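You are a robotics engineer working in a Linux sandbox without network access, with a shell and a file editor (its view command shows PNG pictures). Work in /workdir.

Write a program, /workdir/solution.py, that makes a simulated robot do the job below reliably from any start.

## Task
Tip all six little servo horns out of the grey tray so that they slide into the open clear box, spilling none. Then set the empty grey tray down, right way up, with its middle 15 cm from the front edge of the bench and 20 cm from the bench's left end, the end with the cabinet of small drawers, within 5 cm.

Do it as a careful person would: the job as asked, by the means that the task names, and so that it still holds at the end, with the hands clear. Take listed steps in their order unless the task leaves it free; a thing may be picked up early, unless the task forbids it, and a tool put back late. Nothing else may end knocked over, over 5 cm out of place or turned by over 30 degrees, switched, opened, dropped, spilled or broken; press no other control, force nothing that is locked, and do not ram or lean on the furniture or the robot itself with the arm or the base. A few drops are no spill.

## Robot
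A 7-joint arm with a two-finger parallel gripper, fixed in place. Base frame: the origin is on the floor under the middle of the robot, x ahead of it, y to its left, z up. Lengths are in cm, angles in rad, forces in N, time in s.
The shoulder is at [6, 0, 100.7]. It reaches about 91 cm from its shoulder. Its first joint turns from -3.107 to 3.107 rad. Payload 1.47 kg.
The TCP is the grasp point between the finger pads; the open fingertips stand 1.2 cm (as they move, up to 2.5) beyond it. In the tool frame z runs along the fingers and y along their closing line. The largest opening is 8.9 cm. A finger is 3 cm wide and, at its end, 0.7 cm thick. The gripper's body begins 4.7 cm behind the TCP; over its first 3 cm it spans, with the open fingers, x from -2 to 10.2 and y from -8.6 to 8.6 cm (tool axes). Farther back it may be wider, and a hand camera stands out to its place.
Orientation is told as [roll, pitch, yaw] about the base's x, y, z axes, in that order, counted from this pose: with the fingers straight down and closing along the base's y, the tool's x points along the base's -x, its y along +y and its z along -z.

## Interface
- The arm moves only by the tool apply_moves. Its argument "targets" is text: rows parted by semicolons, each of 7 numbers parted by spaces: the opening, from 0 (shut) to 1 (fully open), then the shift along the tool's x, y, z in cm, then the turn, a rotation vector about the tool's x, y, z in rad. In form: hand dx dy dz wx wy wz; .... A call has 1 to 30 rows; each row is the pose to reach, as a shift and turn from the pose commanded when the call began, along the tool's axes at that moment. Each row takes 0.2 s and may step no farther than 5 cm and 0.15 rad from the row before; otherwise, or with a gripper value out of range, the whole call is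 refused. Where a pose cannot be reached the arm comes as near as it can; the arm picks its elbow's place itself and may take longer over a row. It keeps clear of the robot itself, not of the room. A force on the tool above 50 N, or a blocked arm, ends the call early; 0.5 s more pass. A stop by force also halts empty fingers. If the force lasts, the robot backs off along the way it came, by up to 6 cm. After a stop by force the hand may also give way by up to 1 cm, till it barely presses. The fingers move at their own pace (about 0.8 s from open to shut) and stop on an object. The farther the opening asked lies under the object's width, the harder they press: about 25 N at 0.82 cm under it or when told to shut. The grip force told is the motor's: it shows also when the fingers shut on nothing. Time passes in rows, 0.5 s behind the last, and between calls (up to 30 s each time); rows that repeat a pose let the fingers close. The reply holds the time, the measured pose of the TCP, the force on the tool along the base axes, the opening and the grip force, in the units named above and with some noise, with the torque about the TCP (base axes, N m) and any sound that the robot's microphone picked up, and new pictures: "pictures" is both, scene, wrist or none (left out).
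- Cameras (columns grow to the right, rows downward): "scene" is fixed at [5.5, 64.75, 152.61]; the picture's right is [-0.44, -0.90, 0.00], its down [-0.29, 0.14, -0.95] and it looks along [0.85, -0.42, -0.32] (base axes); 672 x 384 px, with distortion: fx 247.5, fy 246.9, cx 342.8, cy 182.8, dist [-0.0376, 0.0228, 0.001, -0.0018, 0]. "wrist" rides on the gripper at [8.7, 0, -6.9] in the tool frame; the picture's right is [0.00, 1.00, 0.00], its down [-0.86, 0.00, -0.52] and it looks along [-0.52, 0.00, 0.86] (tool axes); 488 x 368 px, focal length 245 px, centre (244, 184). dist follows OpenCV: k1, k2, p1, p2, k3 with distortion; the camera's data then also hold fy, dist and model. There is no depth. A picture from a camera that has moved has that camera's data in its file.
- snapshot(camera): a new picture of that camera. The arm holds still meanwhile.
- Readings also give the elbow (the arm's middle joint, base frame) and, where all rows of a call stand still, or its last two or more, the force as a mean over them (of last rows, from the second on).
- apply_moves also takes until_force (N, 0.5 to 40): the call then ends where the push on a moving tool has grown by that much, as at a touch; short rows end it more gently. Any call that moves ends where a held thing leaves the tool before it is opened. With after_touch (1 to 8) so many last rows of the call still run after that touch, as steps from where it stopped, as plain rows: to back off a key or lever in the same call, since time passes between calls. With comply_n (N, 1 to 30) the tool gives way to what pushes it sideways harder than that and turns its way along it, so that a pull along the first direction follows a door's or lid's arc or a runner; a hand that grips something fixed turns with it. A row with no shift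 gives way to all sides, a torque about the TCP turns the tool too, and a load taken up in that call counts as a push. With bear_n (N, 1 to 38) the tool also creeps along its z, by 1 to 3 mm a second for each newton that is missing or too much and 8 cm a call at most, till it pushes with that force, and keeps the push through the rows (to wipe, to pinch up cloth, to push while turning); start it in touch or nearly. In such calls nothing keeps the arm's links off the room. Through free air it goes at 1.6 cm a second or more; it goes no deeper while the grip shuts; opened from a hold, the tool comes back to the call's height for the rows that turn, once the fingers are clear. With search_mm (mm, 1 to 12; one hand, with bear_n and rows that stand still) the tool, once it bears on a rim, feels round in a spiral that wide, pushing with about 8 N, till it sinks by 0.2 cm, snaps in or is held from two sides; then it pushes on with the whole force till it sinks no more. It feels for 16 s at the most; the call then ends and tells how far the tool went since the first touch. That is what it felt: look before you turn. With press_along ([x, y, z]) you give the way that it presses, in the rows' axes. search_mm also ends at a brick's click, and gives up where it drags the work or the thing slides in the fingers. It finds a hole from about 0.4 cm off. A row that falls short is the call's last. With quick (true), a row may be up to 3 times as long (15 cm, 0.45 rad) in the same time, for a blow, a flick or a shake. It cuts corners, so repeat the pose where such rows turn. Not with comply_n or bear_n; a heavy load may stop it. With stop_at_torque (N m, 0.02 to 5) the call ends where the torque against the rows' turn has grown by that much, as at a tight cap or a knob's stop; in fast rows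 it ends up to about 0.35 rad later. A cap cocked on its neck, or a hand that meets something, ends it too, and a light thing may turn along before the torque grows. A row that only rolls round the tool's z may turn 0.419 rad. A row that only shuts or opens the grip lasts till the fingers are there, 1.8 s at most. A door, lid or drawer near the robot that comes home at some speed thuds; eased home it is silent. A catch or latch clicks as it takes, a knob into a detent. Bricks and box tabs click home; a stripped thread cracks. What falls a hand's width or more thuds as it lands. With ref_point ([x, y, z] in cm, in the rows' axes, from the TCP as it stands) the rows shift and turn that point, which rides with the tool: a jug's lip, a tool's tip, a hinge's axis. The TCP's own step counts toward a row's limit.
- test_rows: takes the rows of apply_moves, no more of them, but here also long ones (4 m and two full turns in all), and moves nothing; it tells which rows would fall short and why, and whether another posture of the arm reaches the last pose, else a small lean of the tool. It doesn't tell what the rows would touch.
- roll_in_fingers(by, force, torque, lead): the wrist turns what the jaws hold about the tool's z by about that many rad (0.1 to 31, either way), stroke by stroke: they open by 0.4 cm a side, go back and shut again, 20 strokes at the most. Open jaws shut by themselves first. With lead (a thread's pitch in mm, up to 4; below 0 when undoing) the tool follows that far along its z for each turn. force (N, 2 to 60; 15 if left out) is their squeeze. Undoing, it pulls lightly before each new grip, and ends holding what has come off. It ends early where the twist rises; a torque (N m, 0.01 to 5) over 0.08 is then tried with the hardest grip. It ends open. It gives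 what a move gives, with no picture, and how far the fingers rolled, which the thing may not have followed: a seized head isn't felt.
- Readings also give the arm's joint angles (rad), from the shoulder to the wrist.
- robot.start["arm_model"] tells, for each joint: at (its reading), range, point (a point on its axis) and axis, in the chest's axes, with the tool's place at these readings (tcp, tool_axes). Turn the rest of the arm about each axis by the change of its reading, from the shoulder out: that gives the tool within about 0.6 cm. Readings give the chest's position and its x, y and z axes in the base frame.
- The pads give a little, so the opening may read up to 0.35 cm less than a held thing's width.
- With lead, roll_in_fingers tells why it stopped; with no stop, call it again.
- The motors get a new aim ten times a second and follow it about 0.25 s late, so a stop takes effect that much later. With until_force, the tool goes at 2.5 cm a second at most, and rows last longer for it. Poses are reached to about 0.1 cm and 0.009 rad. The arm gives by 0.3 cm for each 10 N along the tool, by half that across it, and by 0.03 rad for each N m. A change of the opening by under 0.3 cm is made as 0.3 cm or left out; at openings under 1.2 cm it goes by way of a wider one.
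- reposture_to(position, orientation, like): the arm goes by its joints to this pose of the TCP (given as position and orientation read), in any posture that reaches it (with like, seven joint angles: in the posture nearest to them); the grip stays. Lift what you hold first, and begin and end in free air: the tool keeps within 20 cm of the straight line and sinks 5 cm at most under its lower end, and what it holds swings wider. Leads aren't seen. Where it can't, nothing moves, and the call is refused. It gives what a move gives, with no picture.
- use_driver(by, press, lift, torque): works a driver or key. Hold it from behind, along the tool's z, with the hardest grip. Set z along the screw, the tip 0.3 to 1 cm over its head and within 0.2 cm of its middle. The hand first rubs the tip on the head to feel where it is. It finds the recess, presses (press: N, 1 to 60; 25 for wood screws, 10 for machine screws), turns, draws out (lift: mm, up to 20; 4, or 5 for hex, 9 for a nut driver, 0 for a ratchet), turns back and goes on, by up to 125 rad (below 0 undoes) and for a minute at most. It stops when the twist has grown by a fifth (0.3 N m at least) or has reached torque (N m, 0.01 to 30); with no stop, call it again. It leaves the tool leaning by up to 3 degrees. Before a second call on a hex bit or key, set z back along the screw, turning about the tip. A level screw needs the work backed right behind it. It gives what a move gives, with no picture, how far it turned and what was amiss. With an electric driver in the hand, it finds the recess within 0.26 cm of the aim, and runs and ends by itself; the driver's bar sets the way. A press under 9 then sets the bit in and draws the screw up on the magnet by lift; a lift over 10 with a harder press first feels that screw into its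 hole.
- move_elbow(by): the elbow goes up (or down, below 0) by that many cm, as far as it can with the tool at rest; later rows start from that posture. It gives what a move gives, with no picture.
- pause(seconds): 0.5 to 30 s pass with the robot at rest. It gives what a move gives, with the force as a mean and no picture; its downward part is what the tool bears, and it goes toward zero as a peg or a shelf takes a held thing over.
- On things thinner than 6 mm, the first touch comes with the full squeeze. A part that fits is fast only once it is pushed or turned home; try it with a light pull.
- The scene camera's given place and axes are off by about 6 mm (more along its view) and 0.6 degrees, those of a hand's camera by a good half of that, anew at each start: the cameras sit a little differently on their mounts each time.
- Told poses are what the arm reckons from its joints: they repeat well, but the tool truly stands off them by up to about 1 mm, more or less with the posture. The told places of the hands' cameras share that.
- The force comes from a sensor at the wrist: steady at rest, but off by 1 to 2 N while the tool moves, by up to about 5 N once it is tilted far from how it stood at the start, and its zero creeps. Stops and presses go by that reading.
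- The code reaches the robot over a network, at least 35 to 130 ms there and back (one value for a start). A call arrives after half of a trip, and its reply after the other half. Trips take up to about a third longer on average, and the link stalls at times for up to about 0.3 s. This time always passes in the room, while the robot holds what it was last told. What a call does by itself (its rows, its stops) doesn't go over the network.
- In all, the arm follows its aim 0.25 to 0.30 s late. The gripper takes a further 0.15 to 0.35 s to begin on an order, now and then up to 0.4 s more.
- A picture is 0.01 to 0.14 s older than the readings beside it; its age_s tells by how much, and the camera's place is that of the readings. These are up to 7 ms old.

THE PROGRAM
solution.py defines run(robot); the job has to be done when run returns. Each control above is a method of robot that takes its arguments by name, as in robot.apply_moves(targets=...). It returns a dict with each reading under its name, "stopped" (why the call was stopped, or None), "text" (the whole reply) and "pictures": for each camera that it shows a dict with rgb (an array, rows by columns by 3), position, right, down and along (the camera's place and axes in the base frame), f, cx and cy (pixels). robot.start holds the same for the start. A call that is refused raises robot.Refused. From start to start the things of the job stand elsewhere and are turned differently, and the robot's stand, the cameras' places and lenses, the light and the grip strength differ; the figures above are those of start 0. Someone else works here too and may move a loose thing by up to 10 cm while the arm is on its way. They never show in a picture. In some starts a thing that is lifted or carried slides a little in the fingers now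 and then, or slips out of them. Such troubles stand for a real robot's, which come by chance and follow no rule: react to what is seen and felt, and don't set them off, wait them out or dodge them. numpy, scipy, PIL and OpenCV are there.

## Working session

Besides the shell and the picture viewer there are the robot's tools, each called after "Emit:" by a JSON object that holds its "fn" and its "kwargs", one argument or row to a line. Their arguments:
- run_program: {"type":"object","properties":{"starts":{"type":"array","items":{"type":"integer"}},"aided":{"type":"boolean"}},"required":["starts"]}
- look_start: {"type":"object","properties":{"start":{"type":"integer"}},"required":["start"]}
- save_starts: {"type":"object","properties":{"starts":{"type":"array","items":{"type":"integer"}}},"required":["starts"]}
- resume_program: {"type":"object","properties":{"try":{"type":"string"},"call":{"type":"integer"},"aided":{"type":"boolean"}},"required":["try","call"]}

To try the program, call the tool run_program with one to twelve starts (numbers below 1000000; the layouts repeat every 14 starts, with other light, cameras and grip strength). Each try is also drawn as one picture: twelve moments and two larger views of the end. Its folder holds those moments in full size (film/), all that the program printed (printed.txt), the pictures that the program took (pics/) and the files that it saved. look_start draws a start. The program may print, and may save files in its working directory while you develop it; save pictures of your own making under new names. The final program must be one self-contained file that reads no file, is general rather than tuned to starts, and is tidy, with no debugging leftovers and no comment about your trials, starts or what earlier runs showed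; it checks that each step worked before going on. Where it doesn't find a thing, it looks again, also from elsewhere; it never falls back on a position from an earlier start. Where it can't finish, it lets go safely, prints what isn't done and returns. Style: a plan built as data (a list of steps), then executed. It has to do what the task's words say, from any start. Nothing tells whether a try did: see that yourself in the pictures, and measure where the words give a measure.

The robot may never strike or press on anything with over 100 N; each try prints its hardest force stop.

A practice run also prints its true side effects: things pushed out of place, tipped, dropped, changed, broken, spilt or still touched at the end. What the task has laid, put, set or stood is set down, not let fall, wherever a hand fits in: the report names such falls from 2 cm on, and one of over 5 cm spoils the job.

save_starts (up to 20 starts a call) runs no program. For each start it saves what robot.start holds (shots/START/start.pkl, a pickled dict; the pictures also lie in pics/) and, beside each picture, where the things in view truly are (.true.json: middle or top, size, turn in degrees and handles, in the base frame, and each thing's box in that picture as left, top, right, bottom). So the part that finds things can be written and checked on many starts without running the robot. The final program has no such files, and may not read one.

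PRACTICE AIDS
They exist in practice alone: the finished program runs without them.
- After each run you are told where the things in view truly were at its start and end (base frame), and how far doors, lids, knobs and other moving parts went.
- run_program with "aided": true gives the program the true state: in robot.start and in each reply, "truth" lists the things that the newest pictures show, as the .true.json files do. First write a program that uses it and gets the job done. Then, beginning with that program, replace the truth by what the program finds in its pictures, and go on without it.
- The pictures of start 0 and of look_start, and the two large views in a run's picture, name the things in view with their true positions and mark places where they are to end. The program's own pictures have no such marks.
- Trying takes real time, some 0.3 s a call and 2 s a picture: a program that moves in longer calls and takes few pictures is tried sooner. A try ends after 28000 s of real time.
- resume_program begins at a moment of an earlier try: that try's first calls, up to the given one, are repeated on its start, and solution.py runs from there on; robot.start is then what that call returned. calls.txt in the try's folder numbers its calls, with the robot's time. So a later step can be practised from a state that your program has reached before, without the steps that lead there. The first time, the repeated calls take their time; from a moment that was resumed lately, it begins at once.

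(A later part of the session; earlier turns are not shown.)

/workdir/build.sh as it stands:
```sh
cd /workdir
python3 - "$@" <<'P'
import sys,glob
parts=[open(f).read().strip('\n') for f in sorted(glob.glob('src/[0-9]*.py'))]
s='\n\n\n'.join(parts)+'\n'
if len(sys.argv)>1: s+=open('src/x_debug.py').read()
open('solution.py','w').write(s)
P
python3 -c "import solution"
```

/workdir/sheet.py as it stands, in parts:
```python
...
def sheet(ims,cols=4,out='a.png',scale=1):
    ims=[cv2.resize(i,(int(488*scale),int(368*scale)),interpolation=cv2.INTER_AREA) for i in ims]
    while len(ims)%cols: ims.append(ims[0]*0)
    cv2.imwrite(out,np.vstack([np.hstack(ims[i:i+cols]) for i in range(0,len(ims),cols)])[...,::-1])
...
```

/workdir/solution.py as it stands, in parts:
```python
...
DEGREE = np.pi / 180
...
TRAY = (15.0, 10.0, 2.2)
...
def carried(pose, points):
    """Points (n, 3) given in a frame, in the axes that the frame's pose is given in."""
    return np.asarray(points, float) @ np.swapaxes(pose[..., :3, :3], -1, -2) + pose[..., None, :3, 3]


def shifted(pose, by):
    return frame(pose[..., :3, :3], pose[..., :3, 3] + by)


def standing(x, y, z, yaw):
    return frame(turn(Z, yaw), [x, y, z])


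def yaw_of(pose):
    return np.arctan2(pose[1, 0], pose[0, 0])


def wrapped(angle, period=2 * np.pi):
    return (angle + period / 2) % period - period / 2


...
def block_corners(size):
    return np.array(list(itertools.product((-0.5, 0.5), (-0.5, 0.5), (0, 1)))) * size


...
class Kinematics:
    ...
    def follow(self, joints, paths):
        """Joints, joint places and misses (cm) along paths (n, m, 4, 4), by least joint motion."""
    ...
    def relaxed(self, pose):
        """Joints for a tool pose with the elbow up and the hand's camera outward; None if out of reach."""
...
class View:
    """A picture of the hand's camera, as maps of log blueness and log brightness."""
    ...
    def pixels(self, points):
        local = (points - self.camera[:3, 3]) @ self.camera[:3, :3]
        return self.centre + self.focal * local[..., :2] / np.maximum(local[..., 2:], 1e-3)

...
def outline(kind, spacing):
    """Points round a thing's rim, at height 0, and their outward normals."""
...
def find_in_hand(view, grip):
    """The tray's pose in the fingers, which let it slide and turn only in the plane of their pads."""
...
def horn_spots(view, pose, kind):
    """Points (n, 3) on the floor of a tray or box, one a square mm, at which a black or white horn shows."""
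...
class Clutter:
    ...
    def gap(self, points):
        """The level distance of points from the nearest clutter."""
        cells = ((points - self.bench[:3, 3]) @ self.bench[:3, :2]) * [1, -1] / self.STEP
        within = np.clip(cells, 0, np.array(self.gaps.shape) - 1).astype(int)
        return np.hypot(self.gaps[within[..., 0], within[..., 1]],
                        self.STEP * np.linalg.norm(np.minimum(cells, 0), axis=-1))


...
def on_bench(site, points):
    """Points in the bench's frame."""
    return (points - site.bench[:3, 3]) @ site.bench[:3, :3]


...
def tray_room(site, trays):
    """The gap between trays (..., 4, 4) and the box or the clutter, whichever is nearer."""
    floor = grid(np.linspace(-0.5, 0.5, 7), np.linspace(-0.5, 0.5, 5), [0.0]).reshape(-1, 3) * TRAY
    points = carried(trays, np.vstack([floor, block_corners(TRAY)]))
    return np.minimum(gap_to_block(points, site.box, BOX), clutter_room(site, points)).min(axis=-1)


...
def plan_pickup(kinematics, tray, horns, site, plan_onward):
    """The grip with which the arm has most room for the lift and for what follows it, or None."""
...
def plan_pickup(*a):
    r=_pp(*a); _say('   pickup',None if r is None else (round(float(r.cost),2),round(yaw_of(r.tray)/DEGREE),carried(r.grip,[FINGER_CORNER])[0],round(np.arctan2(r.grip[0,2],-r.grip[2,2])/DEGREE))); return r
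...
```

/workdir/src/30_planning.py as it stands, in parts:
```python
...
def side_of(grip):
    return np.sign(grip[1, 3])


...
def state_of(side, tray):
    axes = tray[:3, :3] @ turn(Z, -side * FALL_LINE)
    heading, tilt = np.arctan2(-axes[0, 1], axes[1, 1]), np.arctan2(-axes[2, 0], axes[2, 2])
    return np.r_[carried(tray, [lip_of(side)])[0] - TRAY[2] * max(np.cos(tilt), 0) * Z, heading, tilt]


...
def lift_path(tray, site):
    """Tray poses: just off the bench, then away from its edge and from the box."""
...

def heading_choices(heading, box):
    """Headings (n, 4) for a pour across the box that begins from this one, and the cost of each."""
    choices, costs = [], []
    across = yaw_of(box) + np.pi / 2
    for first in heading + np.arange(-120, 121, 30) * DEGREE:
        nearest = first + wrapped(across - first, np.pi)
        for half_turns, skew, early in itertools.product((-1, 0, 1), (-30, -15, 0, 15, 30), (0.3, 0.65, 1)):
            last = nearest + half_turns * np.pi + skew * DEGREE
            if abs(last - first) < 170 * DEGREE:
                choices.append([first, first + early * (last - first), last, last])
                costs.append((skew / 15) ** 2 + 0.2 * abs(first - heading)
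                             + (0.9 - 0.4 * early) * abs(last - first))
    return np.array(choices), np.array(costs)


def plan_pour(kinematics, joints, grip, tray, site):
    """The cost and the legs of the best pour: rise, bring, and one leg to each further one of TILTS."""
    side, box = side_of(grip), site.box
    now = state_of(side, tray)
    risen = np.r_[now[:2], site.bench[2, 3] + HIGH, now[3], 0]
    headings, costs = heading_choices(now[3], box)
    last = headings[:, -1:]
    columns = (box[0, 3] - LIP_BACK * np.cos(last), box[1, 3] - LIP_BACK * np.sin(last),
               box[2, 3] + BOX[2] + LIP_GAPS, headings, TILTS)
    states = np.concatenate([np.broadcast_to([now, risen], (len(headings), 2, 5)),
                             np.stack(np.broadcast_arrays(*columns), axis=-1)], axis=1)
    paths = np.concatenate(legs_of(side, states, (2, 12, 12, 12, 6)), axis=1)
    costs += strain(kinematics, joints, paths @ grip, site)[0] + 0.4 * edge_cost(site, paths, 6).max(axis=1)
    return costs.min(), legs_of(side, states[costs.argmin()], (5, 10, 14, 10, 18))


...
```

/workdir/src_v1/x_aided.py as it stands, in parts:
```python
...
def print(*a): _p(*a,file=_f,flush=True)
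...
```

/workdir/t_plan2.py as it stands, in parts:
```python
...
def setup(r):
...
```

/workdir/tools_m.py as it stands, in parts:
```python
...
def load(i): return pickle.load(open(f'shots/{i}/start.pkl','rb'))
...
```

View /workdir/start0/pics/000_scene.png

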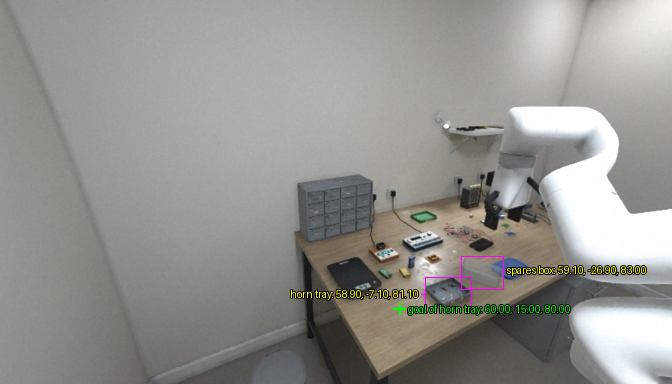

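```bash
cd /workdir; cat t_stress.py; cat rep.py; cat verify.py; ls runs | head -150 | tr '\n' ' '; nproc
```

```text
import sys,numpy as np
import solution as S
from t_plan2 import setup,R
from multiprocessing import Pool
np.set_printoptions(precision=1,suppress=True,linewidth=190)
def one(r):
    K,tray0,site0=setup(r); rng=np.random.default_rng(hash(r)%1000); out=[]; n=0; fails=[0,0,0]
    while n<int(sys.argv[1]):
        d=lambda: np.r_[rng.uniform(-10,10,2),0]
        tray=S.shifted(tray0,d())@S.standing(0,0,0,rng.uniform(-3,3)); box=site0.box if n%2 else S.shifted(site0.box,d())@S.standing(0,0,0,rng.uniform(-3,3))
        site=site0._replace(box=box)
        if S.tray_room(site,tray)<0.5 or S.on_bench(site,tray[:3,3])[0]<4 or S.on_bench(site,box[:3,3])[0]<3.5 or site.clutter.gap(S.carried(box,S.block_corners(S.BOX))).min()<0.3: continue
        n+=1
        p=S.plan_pickup(K,tray,np.zeros((0,3)),site,S.plan_pour)
        e=S.plan_pickup(K,tray,np.zeros((0,3)),site,S.plan_to_goal)
        if e is None: fails[1]+=1
        if p is None:
            fails[0]+=1; f=S.plan_pickup(K,tray,np.zeros((0,3)),site,S.plan_to_free_place)
            out.append(f"   tray {tray[:2,3]} {np.degrees(S.yaw_of(tray)):.0f} box {box[:2,3]} {np.degrees(S.yaw_of(box)):.0f} edge {site.bench[0,3]:.0f} empty {e is not None} free {f is not None}")
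    return '\n'.join([f"{r[5:]} {fails}"]+out)
with Pool(2) as p: print('\n'.join(p.map(one,R)))
import sys,glob,re,pickle,numpy as np
for r in sorted(glob.glob(sys.argv[1]),key=lambda r:int(r.split('start')[-1])):
    T=open(r+'/log.txt').read().split('\n'); out=[]; last=None
    for t in T:
        m=re.search(r'carry t ([\d.]+) corner \[\s*(\S+)\s+(\S+)\s+(\S+?)\s*\] lean (\S+) tilt (\S+)',t)
        if m:
            c=np.array([float(m[2]),float(m[4])])
            if last is not None and (np.linalg.norm(c-last[0])>0.25 or abs(int(m[5])-last[1])>2): out.append(f"[t{float(m[1]):.0f} tilt{m[6]} x{c[0]:.1f} d{2.2-c[1]:.1f} l{m[5]}]")
            last=(c,int(m[5]))
        elif 'pickup' in t: last=None; out.append('PICK')
        elif 'TROUBLE' in t and (not out or t.split('TROUBLE')[1][:30] not in out[-1]): out.append(t.split()[0]+':'+t.split()[1]+t.split('TROUBLE')[1][:44]+' t'+t.split(' t ')[-1].split()[0])
        elif ' pour t' in t: out.append('poured'+t.split('left')[1])
    print(r.split('/')[-1],' '.join(out))
import pickle,sys,glob,numpy as np
import solution as S
for r in sorted(sum([glob.glob(a) for a in sys.argv[1:]],[])):
    L=pickle.load(open(r+'/out.pkl','rb')); H={}; box=None
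    k=max([i for i,l in enumerate(L) if 'pour' in l['tag']],default=None)
    if k is None: continue
    best=[]
    for l in L[k:]:
        b=[t for t in l['truth'] if t['name']=='spares box']; h=[t['centre'] for t in l['truth'] if 'servo horn' in t['name']]
        if b and len(h)>=len(best): best=h; box=b[0]
    P=S.carried(np.linalg.inv(S.standing(*box['centre'][:2],80,np.radians(box['yaw']))),best) if best else np.zeros((0,3))
    print(r[5:],len(P),int((np.abs(P[:,:2])<[7.5,4]).all(1).sum()),end=' | ')
002_start0 003_start0 004_start1 004_start10 004_start11 004_start12 004_start2 004_start3 004_start4 004_start5 004_start6 004_start7 004_start8 004_start9 005_start0 006_start0 007_start1 007_start10 007_start11 007_start12 007_start2 007_start3 007_start4 007_start5 007_start6 007_start7 007_start8 007_start9 008_start12 008_start13 008_start14 008_start15 008_start16 008_start17 008_start18 008_start19 008_start20 008_start21 008_start22 008_start7 009_start11 009_start14 009_start18 009_start22 009_start23 009_start24 009_start25 009_start26 009_start27 009_start28 009_start29 009_start4 2
```

```bash
cd /workdir; cat t_plan2.py; cat > t_stress2.py <<'E'
import sys,numpy as np,zlib
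import solution as S
from t_plan2 import setup,R
from multiprocessing import Pool
np.set_printoptions(precision=1,suppress=True,linewidth=190)
def one(r):
    K,tray0,site0=setup(r); rng=np.random.default_rng(zlib.crc32(r.encode())); out=[]; n=0; fails=[0,0,0]
    while n<int(sys.argv[1]):
        def d():
            a=rng.uniform(0,6.28); return rng.uniform(5,10)*np.r_[np.cos(a),np.sin(a),0]
        tray,box=tray0,site0.box
        if n%2: tray=S.shifted(tray0,d())@S.standing(0,0,0,rng.uniform(-.6,.6))
        else: box=S.shifted(site0.box,d())@S.standing(0,0,0,rng.uniform(-.6,.6))
        site=site0._replace(box=box)
        if S.tray_room(site,tray)<0.5 or S.on_bench(site,tray[:3,3])[0]<4 or S.on_bench(site,box[:3,3])[0]<3.5 or site.clutter.gap(S.carried(box,S.block_corners(S.BOX))).min()<0.3: continue
        n+=1
        S.LEANS=np.array([45,35,55])*S.DEGREE
        p=S.plan_pickup(K,tray,np.zeros((0,3)),site,S.plan_pour)
        if p is None:
            fails[0]+=1; f=S.plan_pickup(K,tray,np.zeros((0,3)),site,S.plan_to_free_place)
            S.LEANS=np.array([45,25,15,65])*S.DEGREE
            q=S.plan_pickup(K,tray,np.zeros((0,3)),site,S.plan_pour); g=S.plan_pickup(K,tray,np.zeros((0,3)),site,S.plan_to_free_place)
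            out.append(f"   moved {'tray' if n%2==0 else 'box'} tray {tray[:2,3]} {np.degrees(S.yaw_of(tray)):.0f} box {box[:2,3]} {np.degrees(S.yaw_of(box)):.0f} edge {site.bench[0,3]:.0f} free {f is not None} | more leans: pour {q is not None} free {g is not None}")
    return '\n'.join([f"{r[5:]} {fails}"]+out)
if __name__=='__main__':
  with Pool(2) as p: print('\n'.join(p.map(one,R)))
E
time OMP_NUM_THREADS=1 timeout 570 python3 t_stress2.py 24
```

```text
import pickle,sys,glob,time,numpy as np
import solution as S
from multiprocessing import Pool
np.set_printoptions(precision=1,suppress=True,linewidth=190)
def setup(r):
    L=pickle.load(open(r+'/out.pkl','rb')); n=int(r.split('start')[-1])
    st=pickle.load(open(f'shots/{n%14}/start.pkl','rb')); K=S.Kinematics(st)
    l=[l for l in L if l['box'] is not None][0]
    t=[t for t in L[2]['truth'] if t['name']=='horn tray'][0]
    tray=S.standing(*t['centre'][:2],l['bench'][2,3],np.radians(t['yaw']))
    views=[S.View(x['pic'],x['tool']) for x in L[:2]]
    cl=S.Clutter(views,l['wood'],l['bench'],[(tray,S.TRAY),(l['box'],S.BOX)])
    return K,tray,S.Site(l['bench'],cl,l['box'])
def chain(K,tray,site):
    t0=time.process_time()
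    p=S.plan_pickup(K,tray,np.zeros((0,3)),site,S.plan_pour)
    if p is None: return 'NO PICKUP'
    t1=time.process_time()
    q=K.relaxed(S.shifted(p.tray@p.grip,S.HOVER*S.Z)); lift=S.lift_path(p.tray,site)
    go=lambda q,path:K.follow(q,(path@p.grip)[None])[0][0,-1]
    q=go(q,np.concatenate([p.tray[None],lift]))
    c,legs=S.plan_pour(K,q,p.grip,lift[-1],site)
    qa=go(q,np.concatenate(legs[:2])); cp,lp=S.plan_to_free_place(K,qa,p.grip,legs[1][-1],site)
    edge=S.on_bench(site,np.concatenate(legs)[:,:3,3])[:,0].min()
    q=go(q,np.concatenate(legs[:3]))
    t2=time.process_time(); c2,l2=S.plan_to_goal(K,q,p.grip,legs[2][-1],site); t3=time.process_time()
    side=S.side_of(p.grip)
    return f"pick {p.cost:5.1f} pour {c:5.1f} edge {edge:4.1f} place {c2:6.1f} clear {S.state_of(side,l2[1][-1])*[1,1,1,57.3,57.3]} park {cp:6.1f} {lp[-1][-1][:2,3]} t {t1-t0:.1f} {t3-t2:.1f}"
def one(r): return f"{r[5:]:12s} "+chain(*setup(r))
R=['runs/008_start14','runs/008_start15','runs/008_start16','runs/008_start17','runs/008_start18','runs/008_start19','runs/008_start20','runs/008_start21','runs/008_start22','runs/007_start9','runs/007_start10','runs/007_start11','runs/008_start12','runs/008_start13']
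if __name__=='__main__':
    with Pool(2) as p: print('\n'.join(p.map(one,R)))
008_start14 [0, 0, 0]
008_start15 [0, 0, 0]
008_start16 [2, 0, 0]
   moved box tray [67.1  2.2] 2 box [ 77.2 -21.3] 111 edge 56 free True | more leans: pour False free True
   moved box tray [67.1  2.2] 2 box [ 78.4 -16.4] 102 edge 56 free True | more leans: pour False free True
008_start17 [0, 0, 0]
008_start18 [3, 0, 0]
   moved box tray [63.4 -9.1] -68 box [ 73.2 -36.2] 49 edge 51 free True | more leans: pour False free True
   moved box tray [63.4 -9.1] -68 box [ 72.9 -31.1] 47 edge 51 free True | more leans: pour False free True
   moved box tray [63.4 -9.1] -68 box [ 75.3 -33.2] 49 edge 51 free True | more leans: pour False free True
008_start19 [0, 0, 0]
008_start20 [0, 0, 0]
008_start21 [0, 0, 0]
008_start22 [0, 0, 0]
007_start9 [0, 0, 0]
007_start10 [0, 0, 0]
007_start11 [0, 0, 0]
008_start12 [0, 0, 0]
008_start13 [0, 0, 0]
real	4m0.228s
user	7m6.923s
sys	0m6.346s
```

```bash
cd /workdir; cat > t_diag.py <<'E'
import sys,numpy as np
import solution as S
from t_plan2 import setup
np.set_printoptions(precision=1,suppress=True,linewidth=190)
cases=[('runs/008_start16',[77.2,-21.3],111),('runs/008_start16',[78.4,-16.4],102),('runs/008_start18',[73.2,-36.2],49),('runs/008_start18',[72.9,-31.1],47),('runs/008_start18',[75.3,-33.2],49)]
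for r,b,yaw in cases:
    K,tray,site=setup(r); site=site._replace(box=S.standing(*b,site.box[2,3],np.radians(yaw)))
    res=[]
    for h in (6.5,5,4,2.5,0):
        S.CLUTTER_HEIGHT=h
        p=S.plan_pickup(K,tray,np.zeros((0,3)),site,S.plan_pour); res.append(None if p is None else round(float(p.cost),1))
    S.CLUTTER_HEIGHT=6.5
    # from other parking poses
    ok=[]
    for dy in (0,10):
      for yw in (0,45,90,135):
        t=S.standing(site.bench[0,3]+12,tray[1,3]+dy,tray[2,3],np.radians(yw))
        p=S.plan_pickup(K,t,np.zeros((0,3)),site,S.plan_pour); ok.append(None if p is None else round(float(p.cost),1))
    print(r,b,res,ok,flush=True)
E
time OMP_NUM_THREADS=1 timeout 570 python3 t_diag.py
```

```text
runs/008_start16 [77.2, -21.3] [None, None, None, None, None] [13.1, None, 14.8, 12.4, 15.4, None, None, 12.4]
runs/008_start16 [78.4, -16.4] [None, None, None, None, None] [None, None, None, None, None, None, None, None]
runs/008_start18 [73.2, -36.2] [None, None, None, None, None] [None, None, None, None, None, None, None, None]
runs/008_start18 [72.9, -31.1] [None, None, None, None, None] [None, 13.1, None, None, None, 13.2, None, None]
runs/008_start18 [75.3, -33.2] [None, None, None, None, None] [None, None, None, None, None, None, None, None]
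real	1m18.582s
user	1m15.716s
sys	0m2.832s
```

```bash
cd /workdir; cp -r src src_v2; python3 - <<'P'
import re
p='src/30_planning.py'; s=open(p).read()
a=s.index('def heading_choices'); b=s.index('def plan_pour')
s=s[:a]+'''def heading_choices(heading, box):
    """Headings (n, 4) for a pour that begins from this one, and the cost of each; across the box is best."""
    choices, costs = [], []
    across, step = yaw_of(box) + np.pi / 2, 15 * DEGREE
    for first in heading + np.arange(-8, 9, 2) * step:
        lasts = first + wrapped(across - first, step) + np.arange(-11, 12) * step
        for last, early in itertools.product(lasts, (0.3, 0.65, 1)):
            choices.append([first, first + early * (last - first), last, last])
            costs.append((wrapped(last - across, np.pi) / step) ** 2 + 0.2 * abs(first - heading)
                         + (0.9 - 0.4 * early) * abs(last - first))
    return np.array(choices), np.array(costs)


'''+s[b:]
open(p,'w').write(s)
P
bash build.sh dbg; cat > t_diag.py <<'E'
import sys,numpy as np,time
import solution as S
from t_plan2 import setup,R
np.set_printoptions(precision=1,suppress=True,linewidth=190)
S._say=lambda *a:None
def skew(K,p,site):
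    q=K.relaxed(S.shifted(p.tray@p.grip,S.HOVER*S.Z)); lift=S.lift_path(p.tray,site)
    q=K.follow(q,(np.concatenate([p.tray[None],lift])@p.grip)[None])[0][0,-1]
    c,legs=S.plan_pour(K,q,p.grip,lift[-1],site)
    h=S.state_of(S.side_of(p.grip),legs[-1][-1])[3]
    return round(np.degrees(S.wrapped(h-S.yaw_of(site.box)-np.pi/2,np.pi)))
cases=[('runs/008_start16',[77.2,-21.3],111),('runs/008_start16',[78.4,-16.4],102),('runs/008_start18',[73.2,-36.2],49),('runs/008_start18',[72.9,-31.1],47),('runs/008_start18',[75.3,-33.2],49)]+[(r,None,None) for r in R]
for r,b,yaw in cases:
    K,tray,site=setup(r)
    if b: site=site._replace(box=S.standing(*b,site.box[2,3],np.radians(yaw)))
    t=time.process_time()
    p=S.plan_pickup(K,tray,np.zeros((0,3)),site,S.plan_pour)
    print(r,b,None if p is None else (round(float(p.cost),1),skew(K,p,site)),round(time.process_time()-t,1),flush=True)
E
time OMP_NUM_THREADS=1 timeout 570 python3 t_diag.py
```

```text
runs/008_start16 [77.2, -21.3] (16.5, 45) 2.2
runs/008_start16 [78.4, -16.4] (17.7, 45) 2.1
runs/008_start18 [73.2, -36.2] None 2.7
runs/008_start18 [72.9, -31.1] (17.4, -45) 3.0
runs/008_start18 [75.3, -33.2] None 2.7
runs/008_start14 None (2.4, 0) 3.3
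runs/008_start15 None (1.5, 0) 1.3
runs/008_start16 None (2.0, 0) 2.2
runs/008_start17 None (2.3, 0) 3.0
runs/008_start18 None (4.1, 15) 2.4
runs/008_start19 None (5.1, -15) 1.3
runs/008_start20 None (1.3, 0) 3.5
runs/008_start21 None (3.6, 15) 3.2
runs/008_start22 None (4.6, 15) 2.2
runs/007_start9 None (3.3, 15) 2.1
runs/007_start10 None (6.2, 0) 1.9
runs/007_start11 None (2.3, 0) 2.2
runs/008_start12 None (2.5, 0) 2.9
runs/008_start13 None (2.5, 0) 2.6
real	0m47.575s
user	0m45.454s
sys	0m2.107s
```

```bash
cd /workdir; cat > t_diag2.py <<'E'
import sys,numpy as np,time
import solution as S
from t_plan2 import setup,R
np.set_printoptions(precision=1,suppress=True,linewidth=190)
S._say=lambda *a:None
for r,b,yaw in [('runs/008_start18',[73.2,-36.2],49),('runs/008_start18',[75.3,-33.2],49)]:
    K,tray,site=setup(r); print(K.points[0],K.span,site.bench[:3,3],site.box[:3,3])
    site=site._replace(box=S.standing(*b,site.box[2,3],np.radians(yaw)))
    for h,leans in ((6.5,[45,35,55]),(3,[45,35,55]),(6.5,[65,25])):
        S.CLUTTER_HEIGHT=h; S.LEANS=np.radians(leans)
        p=S.plan_pickup(K,tray,np.zeros((0,3)),site,S.plan_pour); print(b,h,leans,None if p is None else p.cost)
    S.CLUTTER_HEIGHT=6.5; S.LEANS=np.radians([45,35,55]); ok=[]
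    for yw in (0,45,90,135):
        t=S.standing(site.bench[0,3]+12,tray[1,3],tray[2,3],np.radians(yw))
        p=S.plan_pickup(K,t,np.zeros((0,3)),site,S.plan_pour); ok.append(None if p is None else round(float(p.cost),1))
    print(ok)
E
time OMP_NUM_THREADS=1 timeout 570 python3 t_diag2.py
```

```text
[  6.    0.  100.7] 64.88775436942605 [50.7 30.4 80.1] [ 68.  -29.   80.1]
[73.2, -36.2] 6.5 [45, 35, 55] None
[73.2, -36.2] 3 [45, 35, 55] None
[73.2, -36.2] 6.5 [65, 25] None
[None, None, None, None]
[  6.    0.  100.7] 64.88775436942605 [50.7 30.4 80.1] [ 68.  -29.   80.1]
[75.3, -33.2] 6.5 [45, 35, 55] None
[75.3, -33.2] 3 [45, 35, 55] None
[75.3, -33.2] 6.5 [65, 25] None
[None, None, None, None]
real	0m37.183s
user	0m35.360s
sys	0m1.746s
```

```bash
cd /workdir; bash build.sh dbg; cat >> solution.py <<'E'

_hc=heading_choices
def heading_choices(heading, box):
    return _hc(heading, box@standing(0,0,0,np.pi/2))
E
python3 -c "import solution"
```

```text
(no output)
```

Emit:
{"fn": "run_program", "kwargs": {
  "starts": [30,31,32,33,34,35],
  "aided": true
}}

```text
start 30: the program ran to its end; ended at 139 s after 93 calls; force stops 0; side effects: none; picture: runs/010_start30/film.png
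truly, at the start (base frame, cm): horn tray middle [67.1, 2.2, 81.1], turned 2.0 degrees; spares box middle [70.6, -15.3, 83.0], turned 119.0 degrees; double servo horn middle [67.2, 0.0, 80.6], turned 47.0 degrees; cross servo horn middle [71.8, 0.1, 80.6], turned 72.0 degrees; cross servo horn middle [71.6, 4.5, 80.6], turned 147.0 degrees; workbench front strip top [67.5, -55.0, 80.0], turned -90.0 degrees
truly, at the end (base frame, cm): horn tray middle [70.3, 14.5, 81.1], turned 69.0 degrees; spares box middle [70.6, -15.3, 83.0], turned 119.0 degrees; workbench front strip top [67.5, -55.0, 80.0], turned -90.0 degrees; parts scale tare button middle [85.4, 17.0, 81.9], slid to -0.0 (shut 0.0, open 0.2); battery pack middle [85.8, 0.8, 80.7], turned -104.0 degrees; battery pack middle [89.4, 8.9, 80.7], turned -81.0 degrees; battery pack middle [88.5, -5.0, 82.9], turned -80.0 degrees; parts scale middle [94.0, 22.5, 80.9], turned -90.0 degrees
truly, parts that move: parts scale tare button slides from 0 (shut) to 2 (open) mm: -0 at the start, -0 to -0 on the way, -0 at the end; pulse knob turns from 0 (shut) to 270 (open) degrees: 67.5 at the start, 67.5 to 67.5 on the way, 67.5 at the end; sweep button slides from 0 (shut) to 2 (open) mm: -0 at the start, -0 to -0 on the way, -0 at the end; centre button slides from 0 (shut) to 2 (open) mm: -0 at the start, -0 to -0 on the way, -0 at the end; tester power switch turns from 0 (shut) to 24 (open) degrees: -0 at the start, -0 to -0 on the way, -0 at the end; store button slides from 0 (shut) to 2 (open) mm: -0 at the start, -0 to -0 on the way, -0 at the end; charge button slides from 0 (shut) to 2 (open) mm: -0 at the start, -0 to -0 on the way, -0 at the end
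Could not pick up the tray: the tray has slid in the fingers.
Done: the tray stands empty in its place, and horns lie in the box.

start 31: the program ran to its end; ended at 90 s after 63 calls; force stops 0; side effects: none; picture: runs/010_start31/film.png
truly, at the start (base frame, cm): horn tray middle [56.9, -2.0, 81.1], turned -54.0 degrees; spares box middle [62.0, -19.9, 83.0], turned -161.0 degrees; workbench front strip top [57.5, -55.0, 80.0], turned -90.0 degrees
truly, at the end (base frame, cm): horn tray middle [61.1, 14.5, 81.1], turned -90.0 degrees; spares box middle [62.0, -19.9, 83.0], turned -161.0 degrees; parts scale tare button middle [75.4, 17.0, 81.9], slid to -0.0 (shut 0.0, open 0.2); battery pack middle [75.8, 0.8, 80.7], turned -104.0 degrees; battery pack middle [79.4, 8.9, 80.7], turned -81.0 degrees; battery pack middle [78.5, -5.0, 82.9], turned -80.0 degrees; parts scale middle [84.0, 22.5, 80.9], turned -90.0 degrees; battery charger middle [92.0, 1.0, 82.5], turned -90.0 degrees; servo holder middle [78.5, -19.0, 80.8], turned -90.0 degrees
truly, parts that move: parts scale tare button slides from 0 (shut) to 2 (open) mm: -0 at the start, -0 to -0 on the way, -0 at the end; pulse knob turns from 0 (shut) to 270 (open) degrees: 67.5 at the start, 67.5 to 67.5 on the way, 67.5 at the end; store button slides from 0 (shut) to 2 (open) mm: -0 at the start, -0 to -0 on the way, -0 at the end; centre button slides from 0 (shut) to 2 (open) mm: -0 at the start, -0 to -0 on the way, -0 at the end; tester power switch turns from 0 (shut) to 24 (open) degrees: -0 at the start, -0 to -0 on the way, -0 at the end; charge button slides from 0 (shut) to 2 (open) mm: -0 at the start, -0 to -0 on the way, -0 at the end; sweep button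 slides from 0 (shut) to 2 (open) mm: -0 at the start, -0 to -0 on the way, -0 at the end
Done: the tray stands empty in its place, and horns lie in the box.

start 32: the program ran to its end; ended at 138 s after 93 calls; force stops 0; side effects: none; picture: runs/010_start32/film.png
truly, at the start (base frame, cm): horn tray middle [63.4, -9.1, 81.1], turned -68.0 degrees; spares box middle [67.9, -29.1, 83.0], turned 73.0 degrees; cross servo horn middle [63.1, -14.2, 80.6], turned 2.0 degrees; double servo horn middle [65.4, -8.3, 80.6], turned 52.0 degrees; cross servo horn middle [67.2, -12.5, 80.6], turned 77.0 degrees; workbench front strip top [62.5, -60.0, 80.0], turned -90.0 degrees
truly, at the end (base frame, cm): horn tray middle [65.7, 9.7, 81.1], turned 13.0 degrees; spares box middle [67.9, -29.1, 83.0], turned 73.0 degrees; parts scale tare button middle [80.4, 12.0, 81.9], slid to -0.0 (shut 0.0, open 0.2); battery pack middle [80.8, -4.2, 80.7], turned -104.0 degrees; battery pack middle [84.4, 3.9, 80.7], turned -81.0 degrees; battery pack middle [83.5, -10.0, 82.9], turned -80.0 degrees; parts scale middle [89.0, 17.5, 80.9], turned -90.0 degrees; charge button middle [93.4, -1.1, 82.8], slid to -0.0 (shut 0.0, open 0.2); store button middle [93.4, -4.3, 82.8], slid to -0.0 (shut 0.0, open 0.2); battery charger middle [97.0, -4.0, 82.5], turned -90.0 degrees
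truly, parts that move: parts scale tare button slides from 0 (shut) to 2 (open) mm: -0 at the start, -0 to -0 on the way, -0 at the end; store button slides from 0 (shut) to 2 (open) mm: -0 at the start, -0 to -0 on the way, -0 at the end; charge button slides from 0 (shut) to 2 (open) mm: -0 at the start, -0 to -0 on the way, -0 at the end; sweep button slides from 0 (shut) to 2 (open) mm: -0 at the start, -0 to -0 on the way, -0 at the end; centre button slides from 0 (shut) to 2 (open) mm: -0 at the start, -0 to -0 on the way, -0 at the end; pulse knob turns from 0 (shut) to 270 (open) degrees: 67.5 at the start, 67.5 to 67.5 on the way, 67.5 at the end; tester power switch turns from 0 (shut) to 24 (open) degrees: -0 at the start, -0 to -0 on the way, -0 at the end
Could not tip the horns into the box: horns are left in the tray.
Done: the tray stands empty in its place, and horns lie in the box.

start 33: the program ran to its end; ended at 97 s after 63 calls; force stops 0; side effects: none; picture: runs/010_start33/film.png
truly, at the start (base frame, cm): horn tray middle [65.0, -11.7, 81.1], turned 21.0 degrees; spares box middle [65.0, -25.0, 83.0], turned 0.0 degrees; workbench front strip top [62.5, -60.0, 80.0], turned -90.0 degrees
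truly, at the end (base frame, cm): horn tray middle [65.0, 9.5, 81.1], turned -75.0 degrees; spares box middle [65.0, -25.0, 83.0], turned 0.0 degrees; parts scale tare button middle [80.4, 12.0, 81.9], slid to -0.0 (shut 0.0, open 0.2); battery pack middle [80.8, -4.2, 80.7], turned -104.0 degrees; battery pack middle [84.4, 3.9, 80.7], turned -81.0 degrees; battery pack middle [83.5, -10.0, 82.9], turned -80.0 degrees; parts scale middle [89.0, 17.5, 80.9], turned -90.0 degrees; battery charger middle [97.0, -4.0, 82.5], turned -90.0 degrees
truly, parts that move: parts scale tare button slides from 0 (shut) to 2 (open) mm: -0 at the start, -0 to -0 on the way, -0 at the end; store button slides from 0 (shut) to 2 (open) mm: -0 at the start, -0 to -0 on the way, -0 at the end; charge button slides from 0 (shut) to 2 (open) mm: -0 at the start, -0 to -0 on the way, -0 at the end; centre button slides from 0 (shut) to 2 (open) mm: -0 at the start, -0 to -0 on the way, -0 at the end; sweep button slides from 0 (shut) to 2 (open) mm: -0 at the start, -0 to -0 on the way, -0 at the end; tester power switch turns from 0 (shut) to 24 (open) degrees: -0 at the start, -0 to -0 on the way, -0 at the end; pulse knob turns from 0 (shut) to 270 (open) degrees: 67.5 at the start, 67.5 to 67.5 on the way, 67.5 at the end
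Done: the tray stands empty in its place, and horns lie in the box.

start 34: the program ran to its end; ended at 95 s after 63 calls; force stops 0; side effects: none; picture: runs/010_start34/film.png
truly, at the start (base frame, cm): horn tray middle [56.5, -0.8, 81.1], turned -115.0 degrees; spares box middle [56.2, -22.8, 83.0], turned 120.0 degrees; double servo horn middle [54.5, 0.1, 80.6], turned -70.0 degrees; cross servo horn middle [52.6, -4.0, 80.6], turned -45.0 degrees; double servo horn middle [58.5, -1.7, 80.6], turned 5.0 degrees; cross servo horn middle [56.5, -5.9, 80.6], turned 30.0 degrees; workbench front strip top [57.5, -55.0, 80.0], turned -90.0 degrees
truly, at the end (base frame, cm): horn tray middle [61.0, 14.7, 81.1], turned -68.0 degrees; spares box middle [56.2, -22.8, 83.0], turned 120.0 degrees; cross servo horn middle [54.6, -17.2, 80.6], turned -17.0 degrees; workbench front strip top [57.5, -55.0, 80.0], turned -90.0 degrees; battery pack middle [75.8, 0.8, 80.7], turned -104.0 degrees; battery pack middle [79.4, 9.0, 80.7], turned -81.0 degrees; battery pack middle [78.5, -5.0, 82.9], turned -80.0 degrees; parts scale middle [84.0, 22.5, 80.9], turned -90.0 degrees; battery charger middle [92.0, 1.0, 82.5], turned -90.0 degrees
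truly, parts that move: parts scale tare button slides from 0 (shut) to 2 (open) mm: -0 at the start, -0 to -0 on the way, -0 at the end; sweep button slides from 0 (shut) to 2 (open) mm: -0 at the start, -0 to -0 on the way, -0 at the end; centre button slides from 0 (shut) to 2 (open) mm: -0 at the start, -0 to -0 on the way, -0 at the end; pulse knob turns from 0 (shut) to 270 (open) degrees: 67.5 at the start, 67.5 to 67.5 on the way, 67.5 at the end; tester power switch turns from 0 (shut) to 24 (open) degrees: -0 at the start, -0 to -0 on the way, -0 at the end
Done: the tray stands empty in its place, and horns lie in the box.

start 35: the program ran to its end; ended at 143 s after 95 calls; force stops 0; side effects: none; picture: runs/010_start35/film.png
truly, at the start (base frame, cm): horn tray middle [62.5, -1.9, 81.1], turned -61.0 degrees; spares box middle [53.9, -22.5, 83.0], turned -124.0 degrees; cross servo horn middle [66.7, -4.8, 80.6], turned 84.0 degrees; workbench front strip top [57.5, -55.0, 80.0], turned -90.0 degrees
truly, at the end (base frame, cm): horn tray middle [60.4, 14.7, 81.1], turned -93.0 degrees; spares box middle [53.9, -22.5, 83.0], turned -124.0 degrees; parts scale tare button middle [75.4, 17.0, 81.9], slid to -0.0 (shut 0.0, open 0.2); battery pack middle [75.8, 0.8, 80.7], turned -104.0 degrees; battery pack middle [79.4, 9.0, 80.7], turned -81.0 degrees; battery pack middle [78.5, -5.0, 82.9], turned -80.0 degrees; parts scale middle [84.0, 22.5, 80.9], turned -90.0 degrees; charge button middle [88.4, 3.9, 82.8], slid to -0.0 (shut 0.0, open 0.2); store button middle [88.4, 0.7, 82.8], slid to -0.0 (shut 0.0, open 0.2); battery charger middle [92.0, 1.0, 82.5], turned -90.0 degrees
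truly, parts that move: parts scale tare button slides from 0 (shut) to 2 (open) mm: -0 at the start, -0 to -0 on the way, -0 at the end; store button slides from 0 (shut) to 2 (open) mm: -0 at the start, -0 to -0 on the way, -0 at the end; charge button slides from 0 (shut) to 2 (open) mm: -0 at the start, -0 to -0 on the way, -0 at the end; tester power switch turns from 0 (shut) to 24 (open) degrees: -0 at the start, -0 to -0 on the way, -0 at the end; centre button slides from 0 (shut) to 2 (open) mm: -0 at the start, -0 to -0 on the way, -0 at the end; sweep button slides from 0 (shut) to 2 (open) mm: -0 at the start, -0 to -0 on the way, -0 at the end; pulse knob turns from 0 (shut) to 270 (open) degrees: 67.5 at the start, 67.5 to 67.5 on the way, 67.5 at the end
Could not tip the horns into the box: the tray has slid in the fingers.
Done: the tray stands empty in its place, and horns lie in the box.
```

```bash
cd /workdir; python3 verify.py 'runs/010_*'; echo; python3 rep.py 'runs/010_*'; cat runs/010_start32/log.txt
```

```text
010_start30 6 6 | 010_start31 6 6 | 010_start32 6 6 | 010_start33 6 6 | 010_start34 6 6 | 010_start35 6 6 | 
010_start30 PICK 12:carry the tray has slid in the fingers t 43.5 tcp t43.5 PICK [t112 tilt48 x-0.4 d1.5 l43] poured 0 [t116 tilt19 x-0.6 d1.2 l43] [t118 tilt3 x-0.9 d-0.2 l45]
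010_start31 PICK poured 0
010_start32 PICK 20:pour horns are left in the tray t 69.2 tcp [ 66. t69.2 PICK
010_start33 PICK poured 0 [t76 tilt18 x0.3 d1.3 l43]
010_start34 PICK poured 0
010_start35 PICK [t49 tilt0 x0.1 d-0.4 l45] 13:carry the tray has slid in the fingers t 49.1 tcp t49.1 [t54 tilt1 x0.5 d1.5 l44] PICK poured 0
snapshot keys ['stopped', 'text', 'taken', 'truth', 'pictures']
2 find_bench t 8.2 bench [50.97 29.82 80.22] -0.013
3 find_near t 12.3 [63.46 -8.84 80.22] 112.1
7 calibrate_camera t 22.7 z 80.09 mount [ 0.07  0.28 -0.21]
8 find_near t 25.2 [ 67.98 -29.18  80.09] 73.4
9 find_near t 27.4 [63.49 -9.14 80.09] 112.0
9 find_things t 27.4 horns 801 box False
   pickup (2.26, -68, array([ 0.5, -4.8,  0.5]), 45)
12 carry t 45.8 corner [ 0.52 -4.82  0.24] lean 45 tilt 0 z 81.8 w 0.28 err [-0.02  0.08  0.27]
12 pick_up t 45.8 ok
13 carry t 48.1 corner [ 0.52 -4.82  0.27] lean 45 tilt 1 z 88.6 w 0.28 err [-0.05  0.03  0.24]
14 carry t 51.0 corner [ 0.48 -4.78  0.26] lean 46 tilt 10 z 90.3 w 0.28 err [ 0.03 -0.06  0.25]
14 check_box t 51.0 ok
15 carry t 53.3 corner [ 0.47 -4.75  0.26] lean 46 tilt 30 z 92.8 w 0.28 err [ 0.11 -0.02  0.27]
16 carry t 55.6 corner [ 0.5  -4.78  0.29] lean 45 tilt 50 z 94.8 w 0.28 err [0.08 0.09 0.2 ]
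17 carry t 57.5 corner [ 0.44 -4.84  0.36] lean 46 tilt 67 z 95.7 w 0.28 err [0.12 0.15 0.12]
18 carry t 59.4 corner [ 0.48 -4.75  0.37] lean 45 tilt 85 z 95.8 w 0.28 err [0.13 0.08 0.04]
19 carry t 64.1 corner [ 0.5  -4.81  0.35] lean 46 tilt 122 z 95.4 w 0.28 err [ 0.09  0.12 -0.03]
20 carry t 69.2 corner [ 0.5  -4.81  0.35] lean 46 tilt 50 z 94.9 w 0.28 err [0.07 0.08 0.2 ]
20 pour TROUBLE horns are left in the tray t 69.2 tcp [ 66.05 -38.46  98.92] q [-0.6   0.63  0.15  1.21 -0.39  1.02 -0.75]
21 carry t 73.5 corner [ 0.49 -4.81  0.26] lean 45 tilt 1 z 88.8 w 0.28 err [-0.07 -0.09  0.21]
22 carry t 76.1 corner [ 0.49 -4.78  0.26] lean 45 tilt 0 z 83.2 w 0.28 err [ 0.01 -0.11  0.26]
23 carry t 77.1 corner [ 0.46 -4.78  0.29] lean 45 tilt 0 z 81.4 w 0.28 err [ 0.05 -0.1   0.29]
23 set_down t 84.2 ok
23 make_safe t 87.0 ok
26 find_near t 92.8 [ 67.97 -29.14  80.09] 73.3
27 find_near t 95.8 [ 61.5  -12.03  80.09] 14.4
27 find_things t 95.8 horns 0 box True
   pickup (2.34, 14, array([ 0. , -4.8,  0.5]), 45)
30 carry t 112.2 corner [ 0.04 -4.77  0.25] lean 45 tilt 0 z 81.7 w 0.28 err [ 0.03 -0.13  0.23]
30 pick_up t 112.2 ok
31 carry t 116.2 corner [ 0.06 -4.74  0.23] lean 45 tilt 0 z 83.2 w 0.28 err [-0.05 -0.13  0.35]
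32 carry t 118.6 corner [-0.   -4.74  0.2 ] lean 45 tilt 0 z 83.1 w 0.28 err [ 0.02 -0.12  0.32]
33 carry t 119.7 corner [ 0.06 -4.78  0.24] lean 45 tilt 1 z 81.4 w 0.28 err [-0.02 -0.11  0.3 ]
33 set_down t 127.2 ok
36 find_near t 134.7 [ 67.97 -29.16  80.09] 73.4
37 find_near t 137.9 [65.78  9.72 80.09] 13.6
37 find_things t 137.9 horns 0 box True
37 check_result t 137.9 ok
```

```bash
cd /workdir; grep -n "carry\|pickup" runs/010_start30/log.txt | cut -c1-150; echo; grep -n "carry\|pickup" runs/010_start35/log.txt | cut -c1-150 | head -12; cat sheet.py
```

```text
8:   pickup (3.96, 2, array([ 0.25, -4.8 ,  0.5 ]), 45)
9:12 carry t 43.5 corner [ 0.18 -4.74  1.82] lean 46 tilt 1 z 80.1 w 0.29 err [-0.1  -0.07  0.13]
10:12 carry TROUBLE the tray has slid in the fingers t 43.5 tcp [66.73 -2.64 84.77] q [-0.42  0.47  0.45  2.28  0.29 -0.38 -0.44]
12:13 carry t 47.9 corner [ 0.17 -4.71  1.92] lean 46 tilt 0 z 82.9 w 0.29 err [-0.09 -0.04  0.06]
13:14 carry t 50.5 corner [ 0.21 -4.71  1.95] lean 46 tilt 0 z 82.9 w 0.29 err [-0.07 -0.02  0.06]
14:15 carry t 51.6 corner [ 0.24 -4.71  2.02] lean 46 tilt 0 z 81.1 w 0.29 err [-0.03 -0.08  0.05]
20:   pickup (2.9, 2, array([ 0. , -4.8,  0.5]), 45)
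21:22 carry t 87.5 corner [ 0.01 -4.76  0.44] lean 45 tilt 0 z 81.5 w 0.29 err [-0.04 -0.01  0.08]
23:23 carry t 90.1 corner [ 0.03 -4.79  0.43] lean 45 tilt 0 z 88.6 w 0.29 err [-0.1  -0.03  0.06]
24:24 carry t 93.1 corner [-0.06 -4.76  0.44] lean 46 tilt 11 z 90.1 w 0.29 err [ 0.04 -0.06  0.03]
26:25 carry t 95.5 corner [-0.05 -4.79  0.47] lean 45 tilt 30 z 92.6 w 0.29 err [ 0.02 -0.02  0.01]
27:26 carry t 97.9 corner [-0.03 -4.83  0.48] lean 45 tilt 50 z 94.6 w 0.29 err [ 0.01 -0.03  0.05]
28:27 carry t 99.9 corner [ 0.01 -4.82  0.56] lean 45 tilt 67 z 95.5 w 0.29 err [0.   0.   0.02]
29:28 carry t 102.0 corner [-0.04 -4.85  0.56] lean 45 tilt 85 z 95.5 w 0.29 err [ 0.02 -0.05 -0.01]
30:29 carry t 106.7 corner [-0.07 -4.93  0.58] lean 45 tilt 122 z 95.3 w 0.29 err [ 0.03 -0.   -0.02]
31:30 carry t 111.7 corner [-0.36 -4.83  0.75] lean 43 tilt 48 z 94.3 w 0.29 err [-0.01 -0.04  0.07]
33:31 carry t 115.9 corner [-0.55 -4.79  1.02] lean 43 tilt 19 z 91.0 w 0.29 err [ 0.07 -0.    0.06]
34:32 carry t 118.5 corner [-0.91 -4.7   2.44] lean 45 tilt 3 z 81.5 w 0.33 err [ 0.09  0.1  -0.2 ]
35:33 carry t 119.9 corner [-0.94 -4.7   2.47] lean 45 tilt 0 z 81.1 w 0.33 err [ 0.12  0.17 -0.22]

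8:   pickup (1.57, -61, array([0.5, 4.8, 0.5]), 45)
9:12 carry t 46.7 corner [0.51 4.87 0.29] lean 45 tilt 0 z 81.6 w 0.29 err [-0.02 -0.02  0.12]
11:13 carry t 49.1 corner [0.13 4.78 2.64] lean 45 tilt 0 z 86.2 w 0.33 err [ 0.25 -0.32 -1.87]
12:13 carry TROUBLE the tray has slid in the fingers t 49.1 tcp [66.41  0.56 91.72] q [ 0.41  0.39 -0.22  1.86 -0.92  0.87  1.87]
14:14 carry t 53.5 corner [0.52 4.88 0.67] lean 44 tilt 1 z 84.9 w 0.29 err [-0.01  0.    0.13]
15:15 carry t 56.0 corner [0.53 4.85 0.65] lean 44 tilt 0 z 83.0 w 0.29 err [-0.1  0.   0.1]
16:16 carry t 57.1 corner [0.53 4.87 0.69] lean 44 tilt 0 z 81.2 w 0.29 err [-0.09 -0.04  0.19]
22:   pickup (1.23, -60, array([0. , 4.8, 0.5]), 45)
23:23 carry t 94.8 corner [-0.04  4.8   0.28] lean 45 tilt 0 z 81.7 w 0.29 err [0.03 0.06 0.16]
25:24 carry t 97.1 corner [-0.05  4.8   0.28] lean 45 tilt 0 z 88.5 w 0.29 err [-0.02  0.07  0.13]
26:25 carry t 100.0 corner [-0.11  4.8   0.29] lean 46 tilt 10 z 90.0 w 0.29 err [0.04 0.02 0.22]
28:26 carry t 102.5 corner [-0.11  4.83  0.3 ] lean 45 tilt 30 z 92.7 w 0.29 err [-0.07 -0.08  0.18]
import pickle,sys,cv2,numpy as np
def sheet(ims,cols=4,out='a.png',scale=1):
    ims=[cv2.resize(i,(int(488*scale),int(368*scale)),interpolation=cv2.INTER_AREA) for i in ims]
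    while len(ims)%cols: ims.append(ims[0]*0)
    cv2.imwrite(out,np.vstack([np.hstack(ims[i:i+cols]) for i in range(0,len(ims),cols)])[...,::-1])
if __name__=='__main__':
    L=pickle.load(open(sys.argv[1]+'/out.pkl','rb'))
    ims=[]
    for i,l in enumerate(L):
        if len(sys.argv)>2 and i not in eval(sys.argv[2]): continue
        im=l['pic']['rgb'].copy(); cv2.putText(im,f"{i} {l['tag']}",(5,20),0,0.7,(255,255,0),2); ims.append(im)
    sheet(ims,5 if len(ims)>12 else 4 if len(ims)>6 else 3,scale=0.75 if len(ims)>12 else 1)
```

```bash
cd /workdir; python3 - <<'P'
import pickle,cv2,numpy as np
import solution as S
from sheet import sheet
ims=[]
for r,idx in (('runs/010_start35',[11,12,13]),('runs/010_start30',[30,31]),('runs/010_start32',[19])):
    L=pickle.load(open(r+'/out.pkl','rb'))
    for i in idx:
        l=L[i]; v=S.View(l['pic'],l['tool'],l['mount']); im=l['pic']['rgb'].copy()
        s=S.find_in_hand(v,l['first_grip'])
        rim,_=S.outline(S.TRAY_KIND,0.5)
        for p in v.pixels(S.carried(s.pose,rim+S.TRAY[2]*S.Z)): cv2.circle(im,tuple(int(x) for x in p),1,(255,0,0),-1)
        if 'start32' in r:
            for p in v.pixels(S.carried(s.pose,S.horn_spots(v,s.pose,S.TRAY_KIND))): cv2.circle(im,tuple(int(x) for x in p),1,(0,255,0),-1)
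        cv2.putText(im,f"{r[9:]} {i} {s.score:.2f} age {l['pic'].get('age_s')}",(5,20),0,0.6,(255,255,0),2); ims.append(im)
sheet(ims,3)
P
```

```text
(no output)
```

View /workdir/a.png

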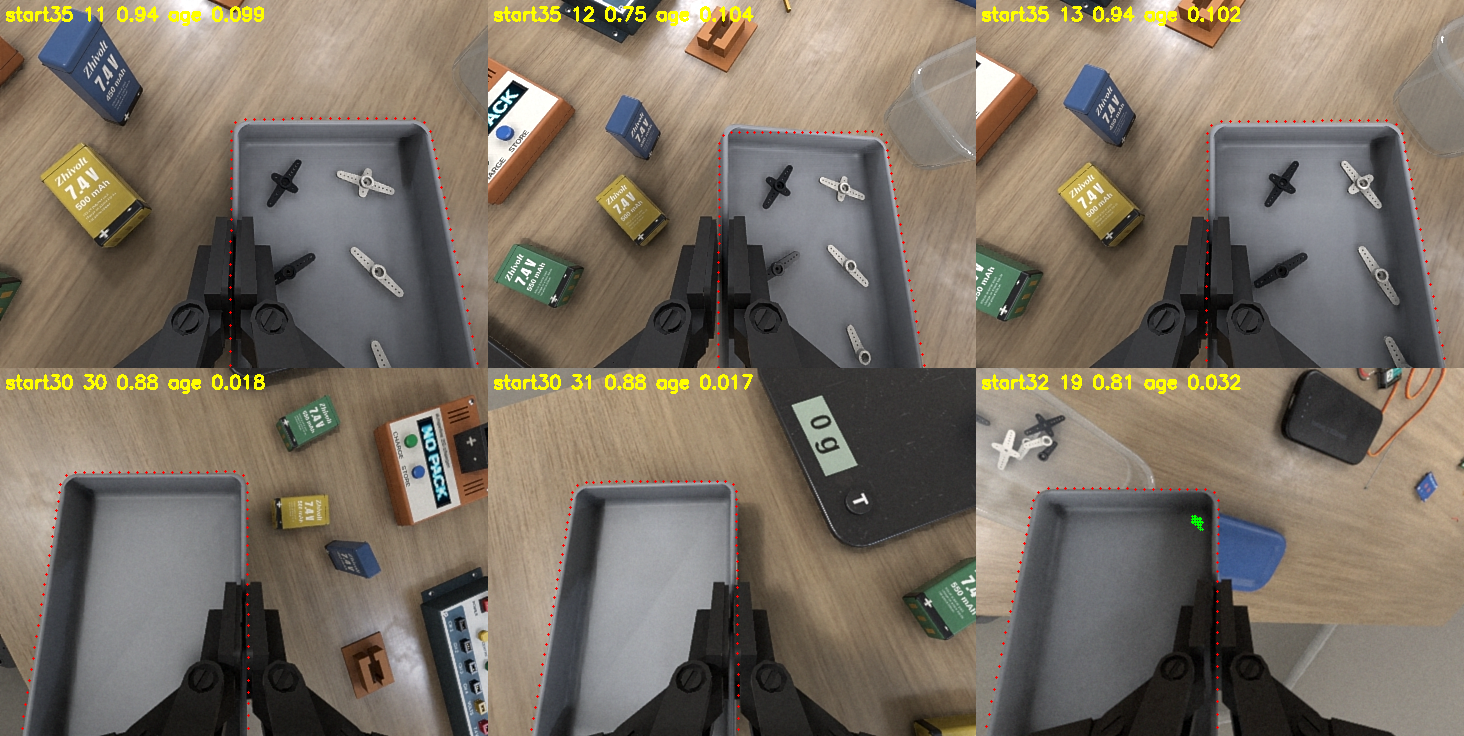

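```bash
cd /workdir; for f in $(grep -l "no longer" runs/*/log.txt); do echo $f; grep -B3 -A5 "no longer" $f | cut -c1-140; done; cat > t_stress3.py <<'E'
import sys,numpy as np
import solution as S
from t_plan2 import setup,R
from multiprocessing import Pool
np.set_printoptions(precision=1,suppress=True,linewidth=190)
S._say=lambda *a:None
def one(r):
    K,tray0,site=setup(r); out=[]; n=0
    for a in np.radians([-75,-45,-15,15,45,75]):
      for dyaw in (-0.4,0.4):
        tray=S.shifted(tray0,10*np.r_[np.cos(a),np.sin(a),0])@S.standing(0,0,0,dyaw)
        if S.tray_room(site,tray)<0.5: continue
        n+=1
        p=S.plan_pickup(K,tray,np.zeros((0,3)),site,S.plan_pour)
        if p is None:
            f=S.plan_pickup(K,tray,np.zeros((0,3)),site,S.plan_to_free_place)
            out.append(f"   tray {tray[:2,3]} {np.degrees(S.yaw_of(tray)):.0f} room {S.tray_room(site,tray):.1f} edge {site.bench[0,3]:.0f} free {f is not None}")
    return '\n'.join([f"{r[5:]} {n}"]+out)
if __name__=='__main__':
  with Pool(2) as p: print('\n'.join(p.map(one,R)))
E
bash build.sh dbg; time OMP_NUM_THREADS=1 timeout 570 python3 t_stress3.py
```

```text
runs/008_start14/log.txt
24 find_near t 92.8 [59.41  4.13 80.14] 86.9
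24 find_things t 92.8 horns 0
   pickup (3.65, 87, array([0. , 4.8, 0.5]), 35)
26 pick_up TROUBLE the tray is no longer where it was t 98.5 tcp [54.48  4.2  86.17] q [-0.2   0.26  0.06  2.1   0.73  0.99 -2.15]
26 make_safe t 101.8 ok
28 survey_bench t 107.6 bench [45.71 34.27 80.14] -0.011
29 find_near t 110.0 [ 59.12 -26.92  80.14] 28.4
30 find_near t 112.0 [53.61 -3.65 80.14] 87.1
30 find_things t 112.0 horns 0
runs/009_start4/log.txt
25 find_near t 84.4 [68.71  0.51 80.15] 107.0
25 find_things t 84.4 horns 0 box True
   pickup (2.34, 107, array([0. , 4.8, 0.5]), 45)
27 pick_up TROUBLE the tray is no longer where it was t 90.7 tcp [64.25 -1.85 86.25] q [-0.45  0.86  0.27  1.22  0.46  1.52 -2.23]
27 make_safe t 94.5 ok
30 find_near t 102.7 [ 67.93 -29.07  80.15] 73.4
31 find_near t 105.0 [70.49  6.66 80.15] 106.9
31 find_things t 105.0 horns 0 box True
   pickup (2.34, 107, array([0. , 4.8, 0.5]), 45)
008_start14 7
008_start15 5
008_start16 4
008_start17 7
008_start18 6
008_start19 3
008_start20 9
008_start21 5
008_start22 6
007_start9 2
007_start10 2
007_start11 5
008_start12 7
008_start13 6
real	1m31.078s
user	2m34.463s
sys	0m7.018s
```

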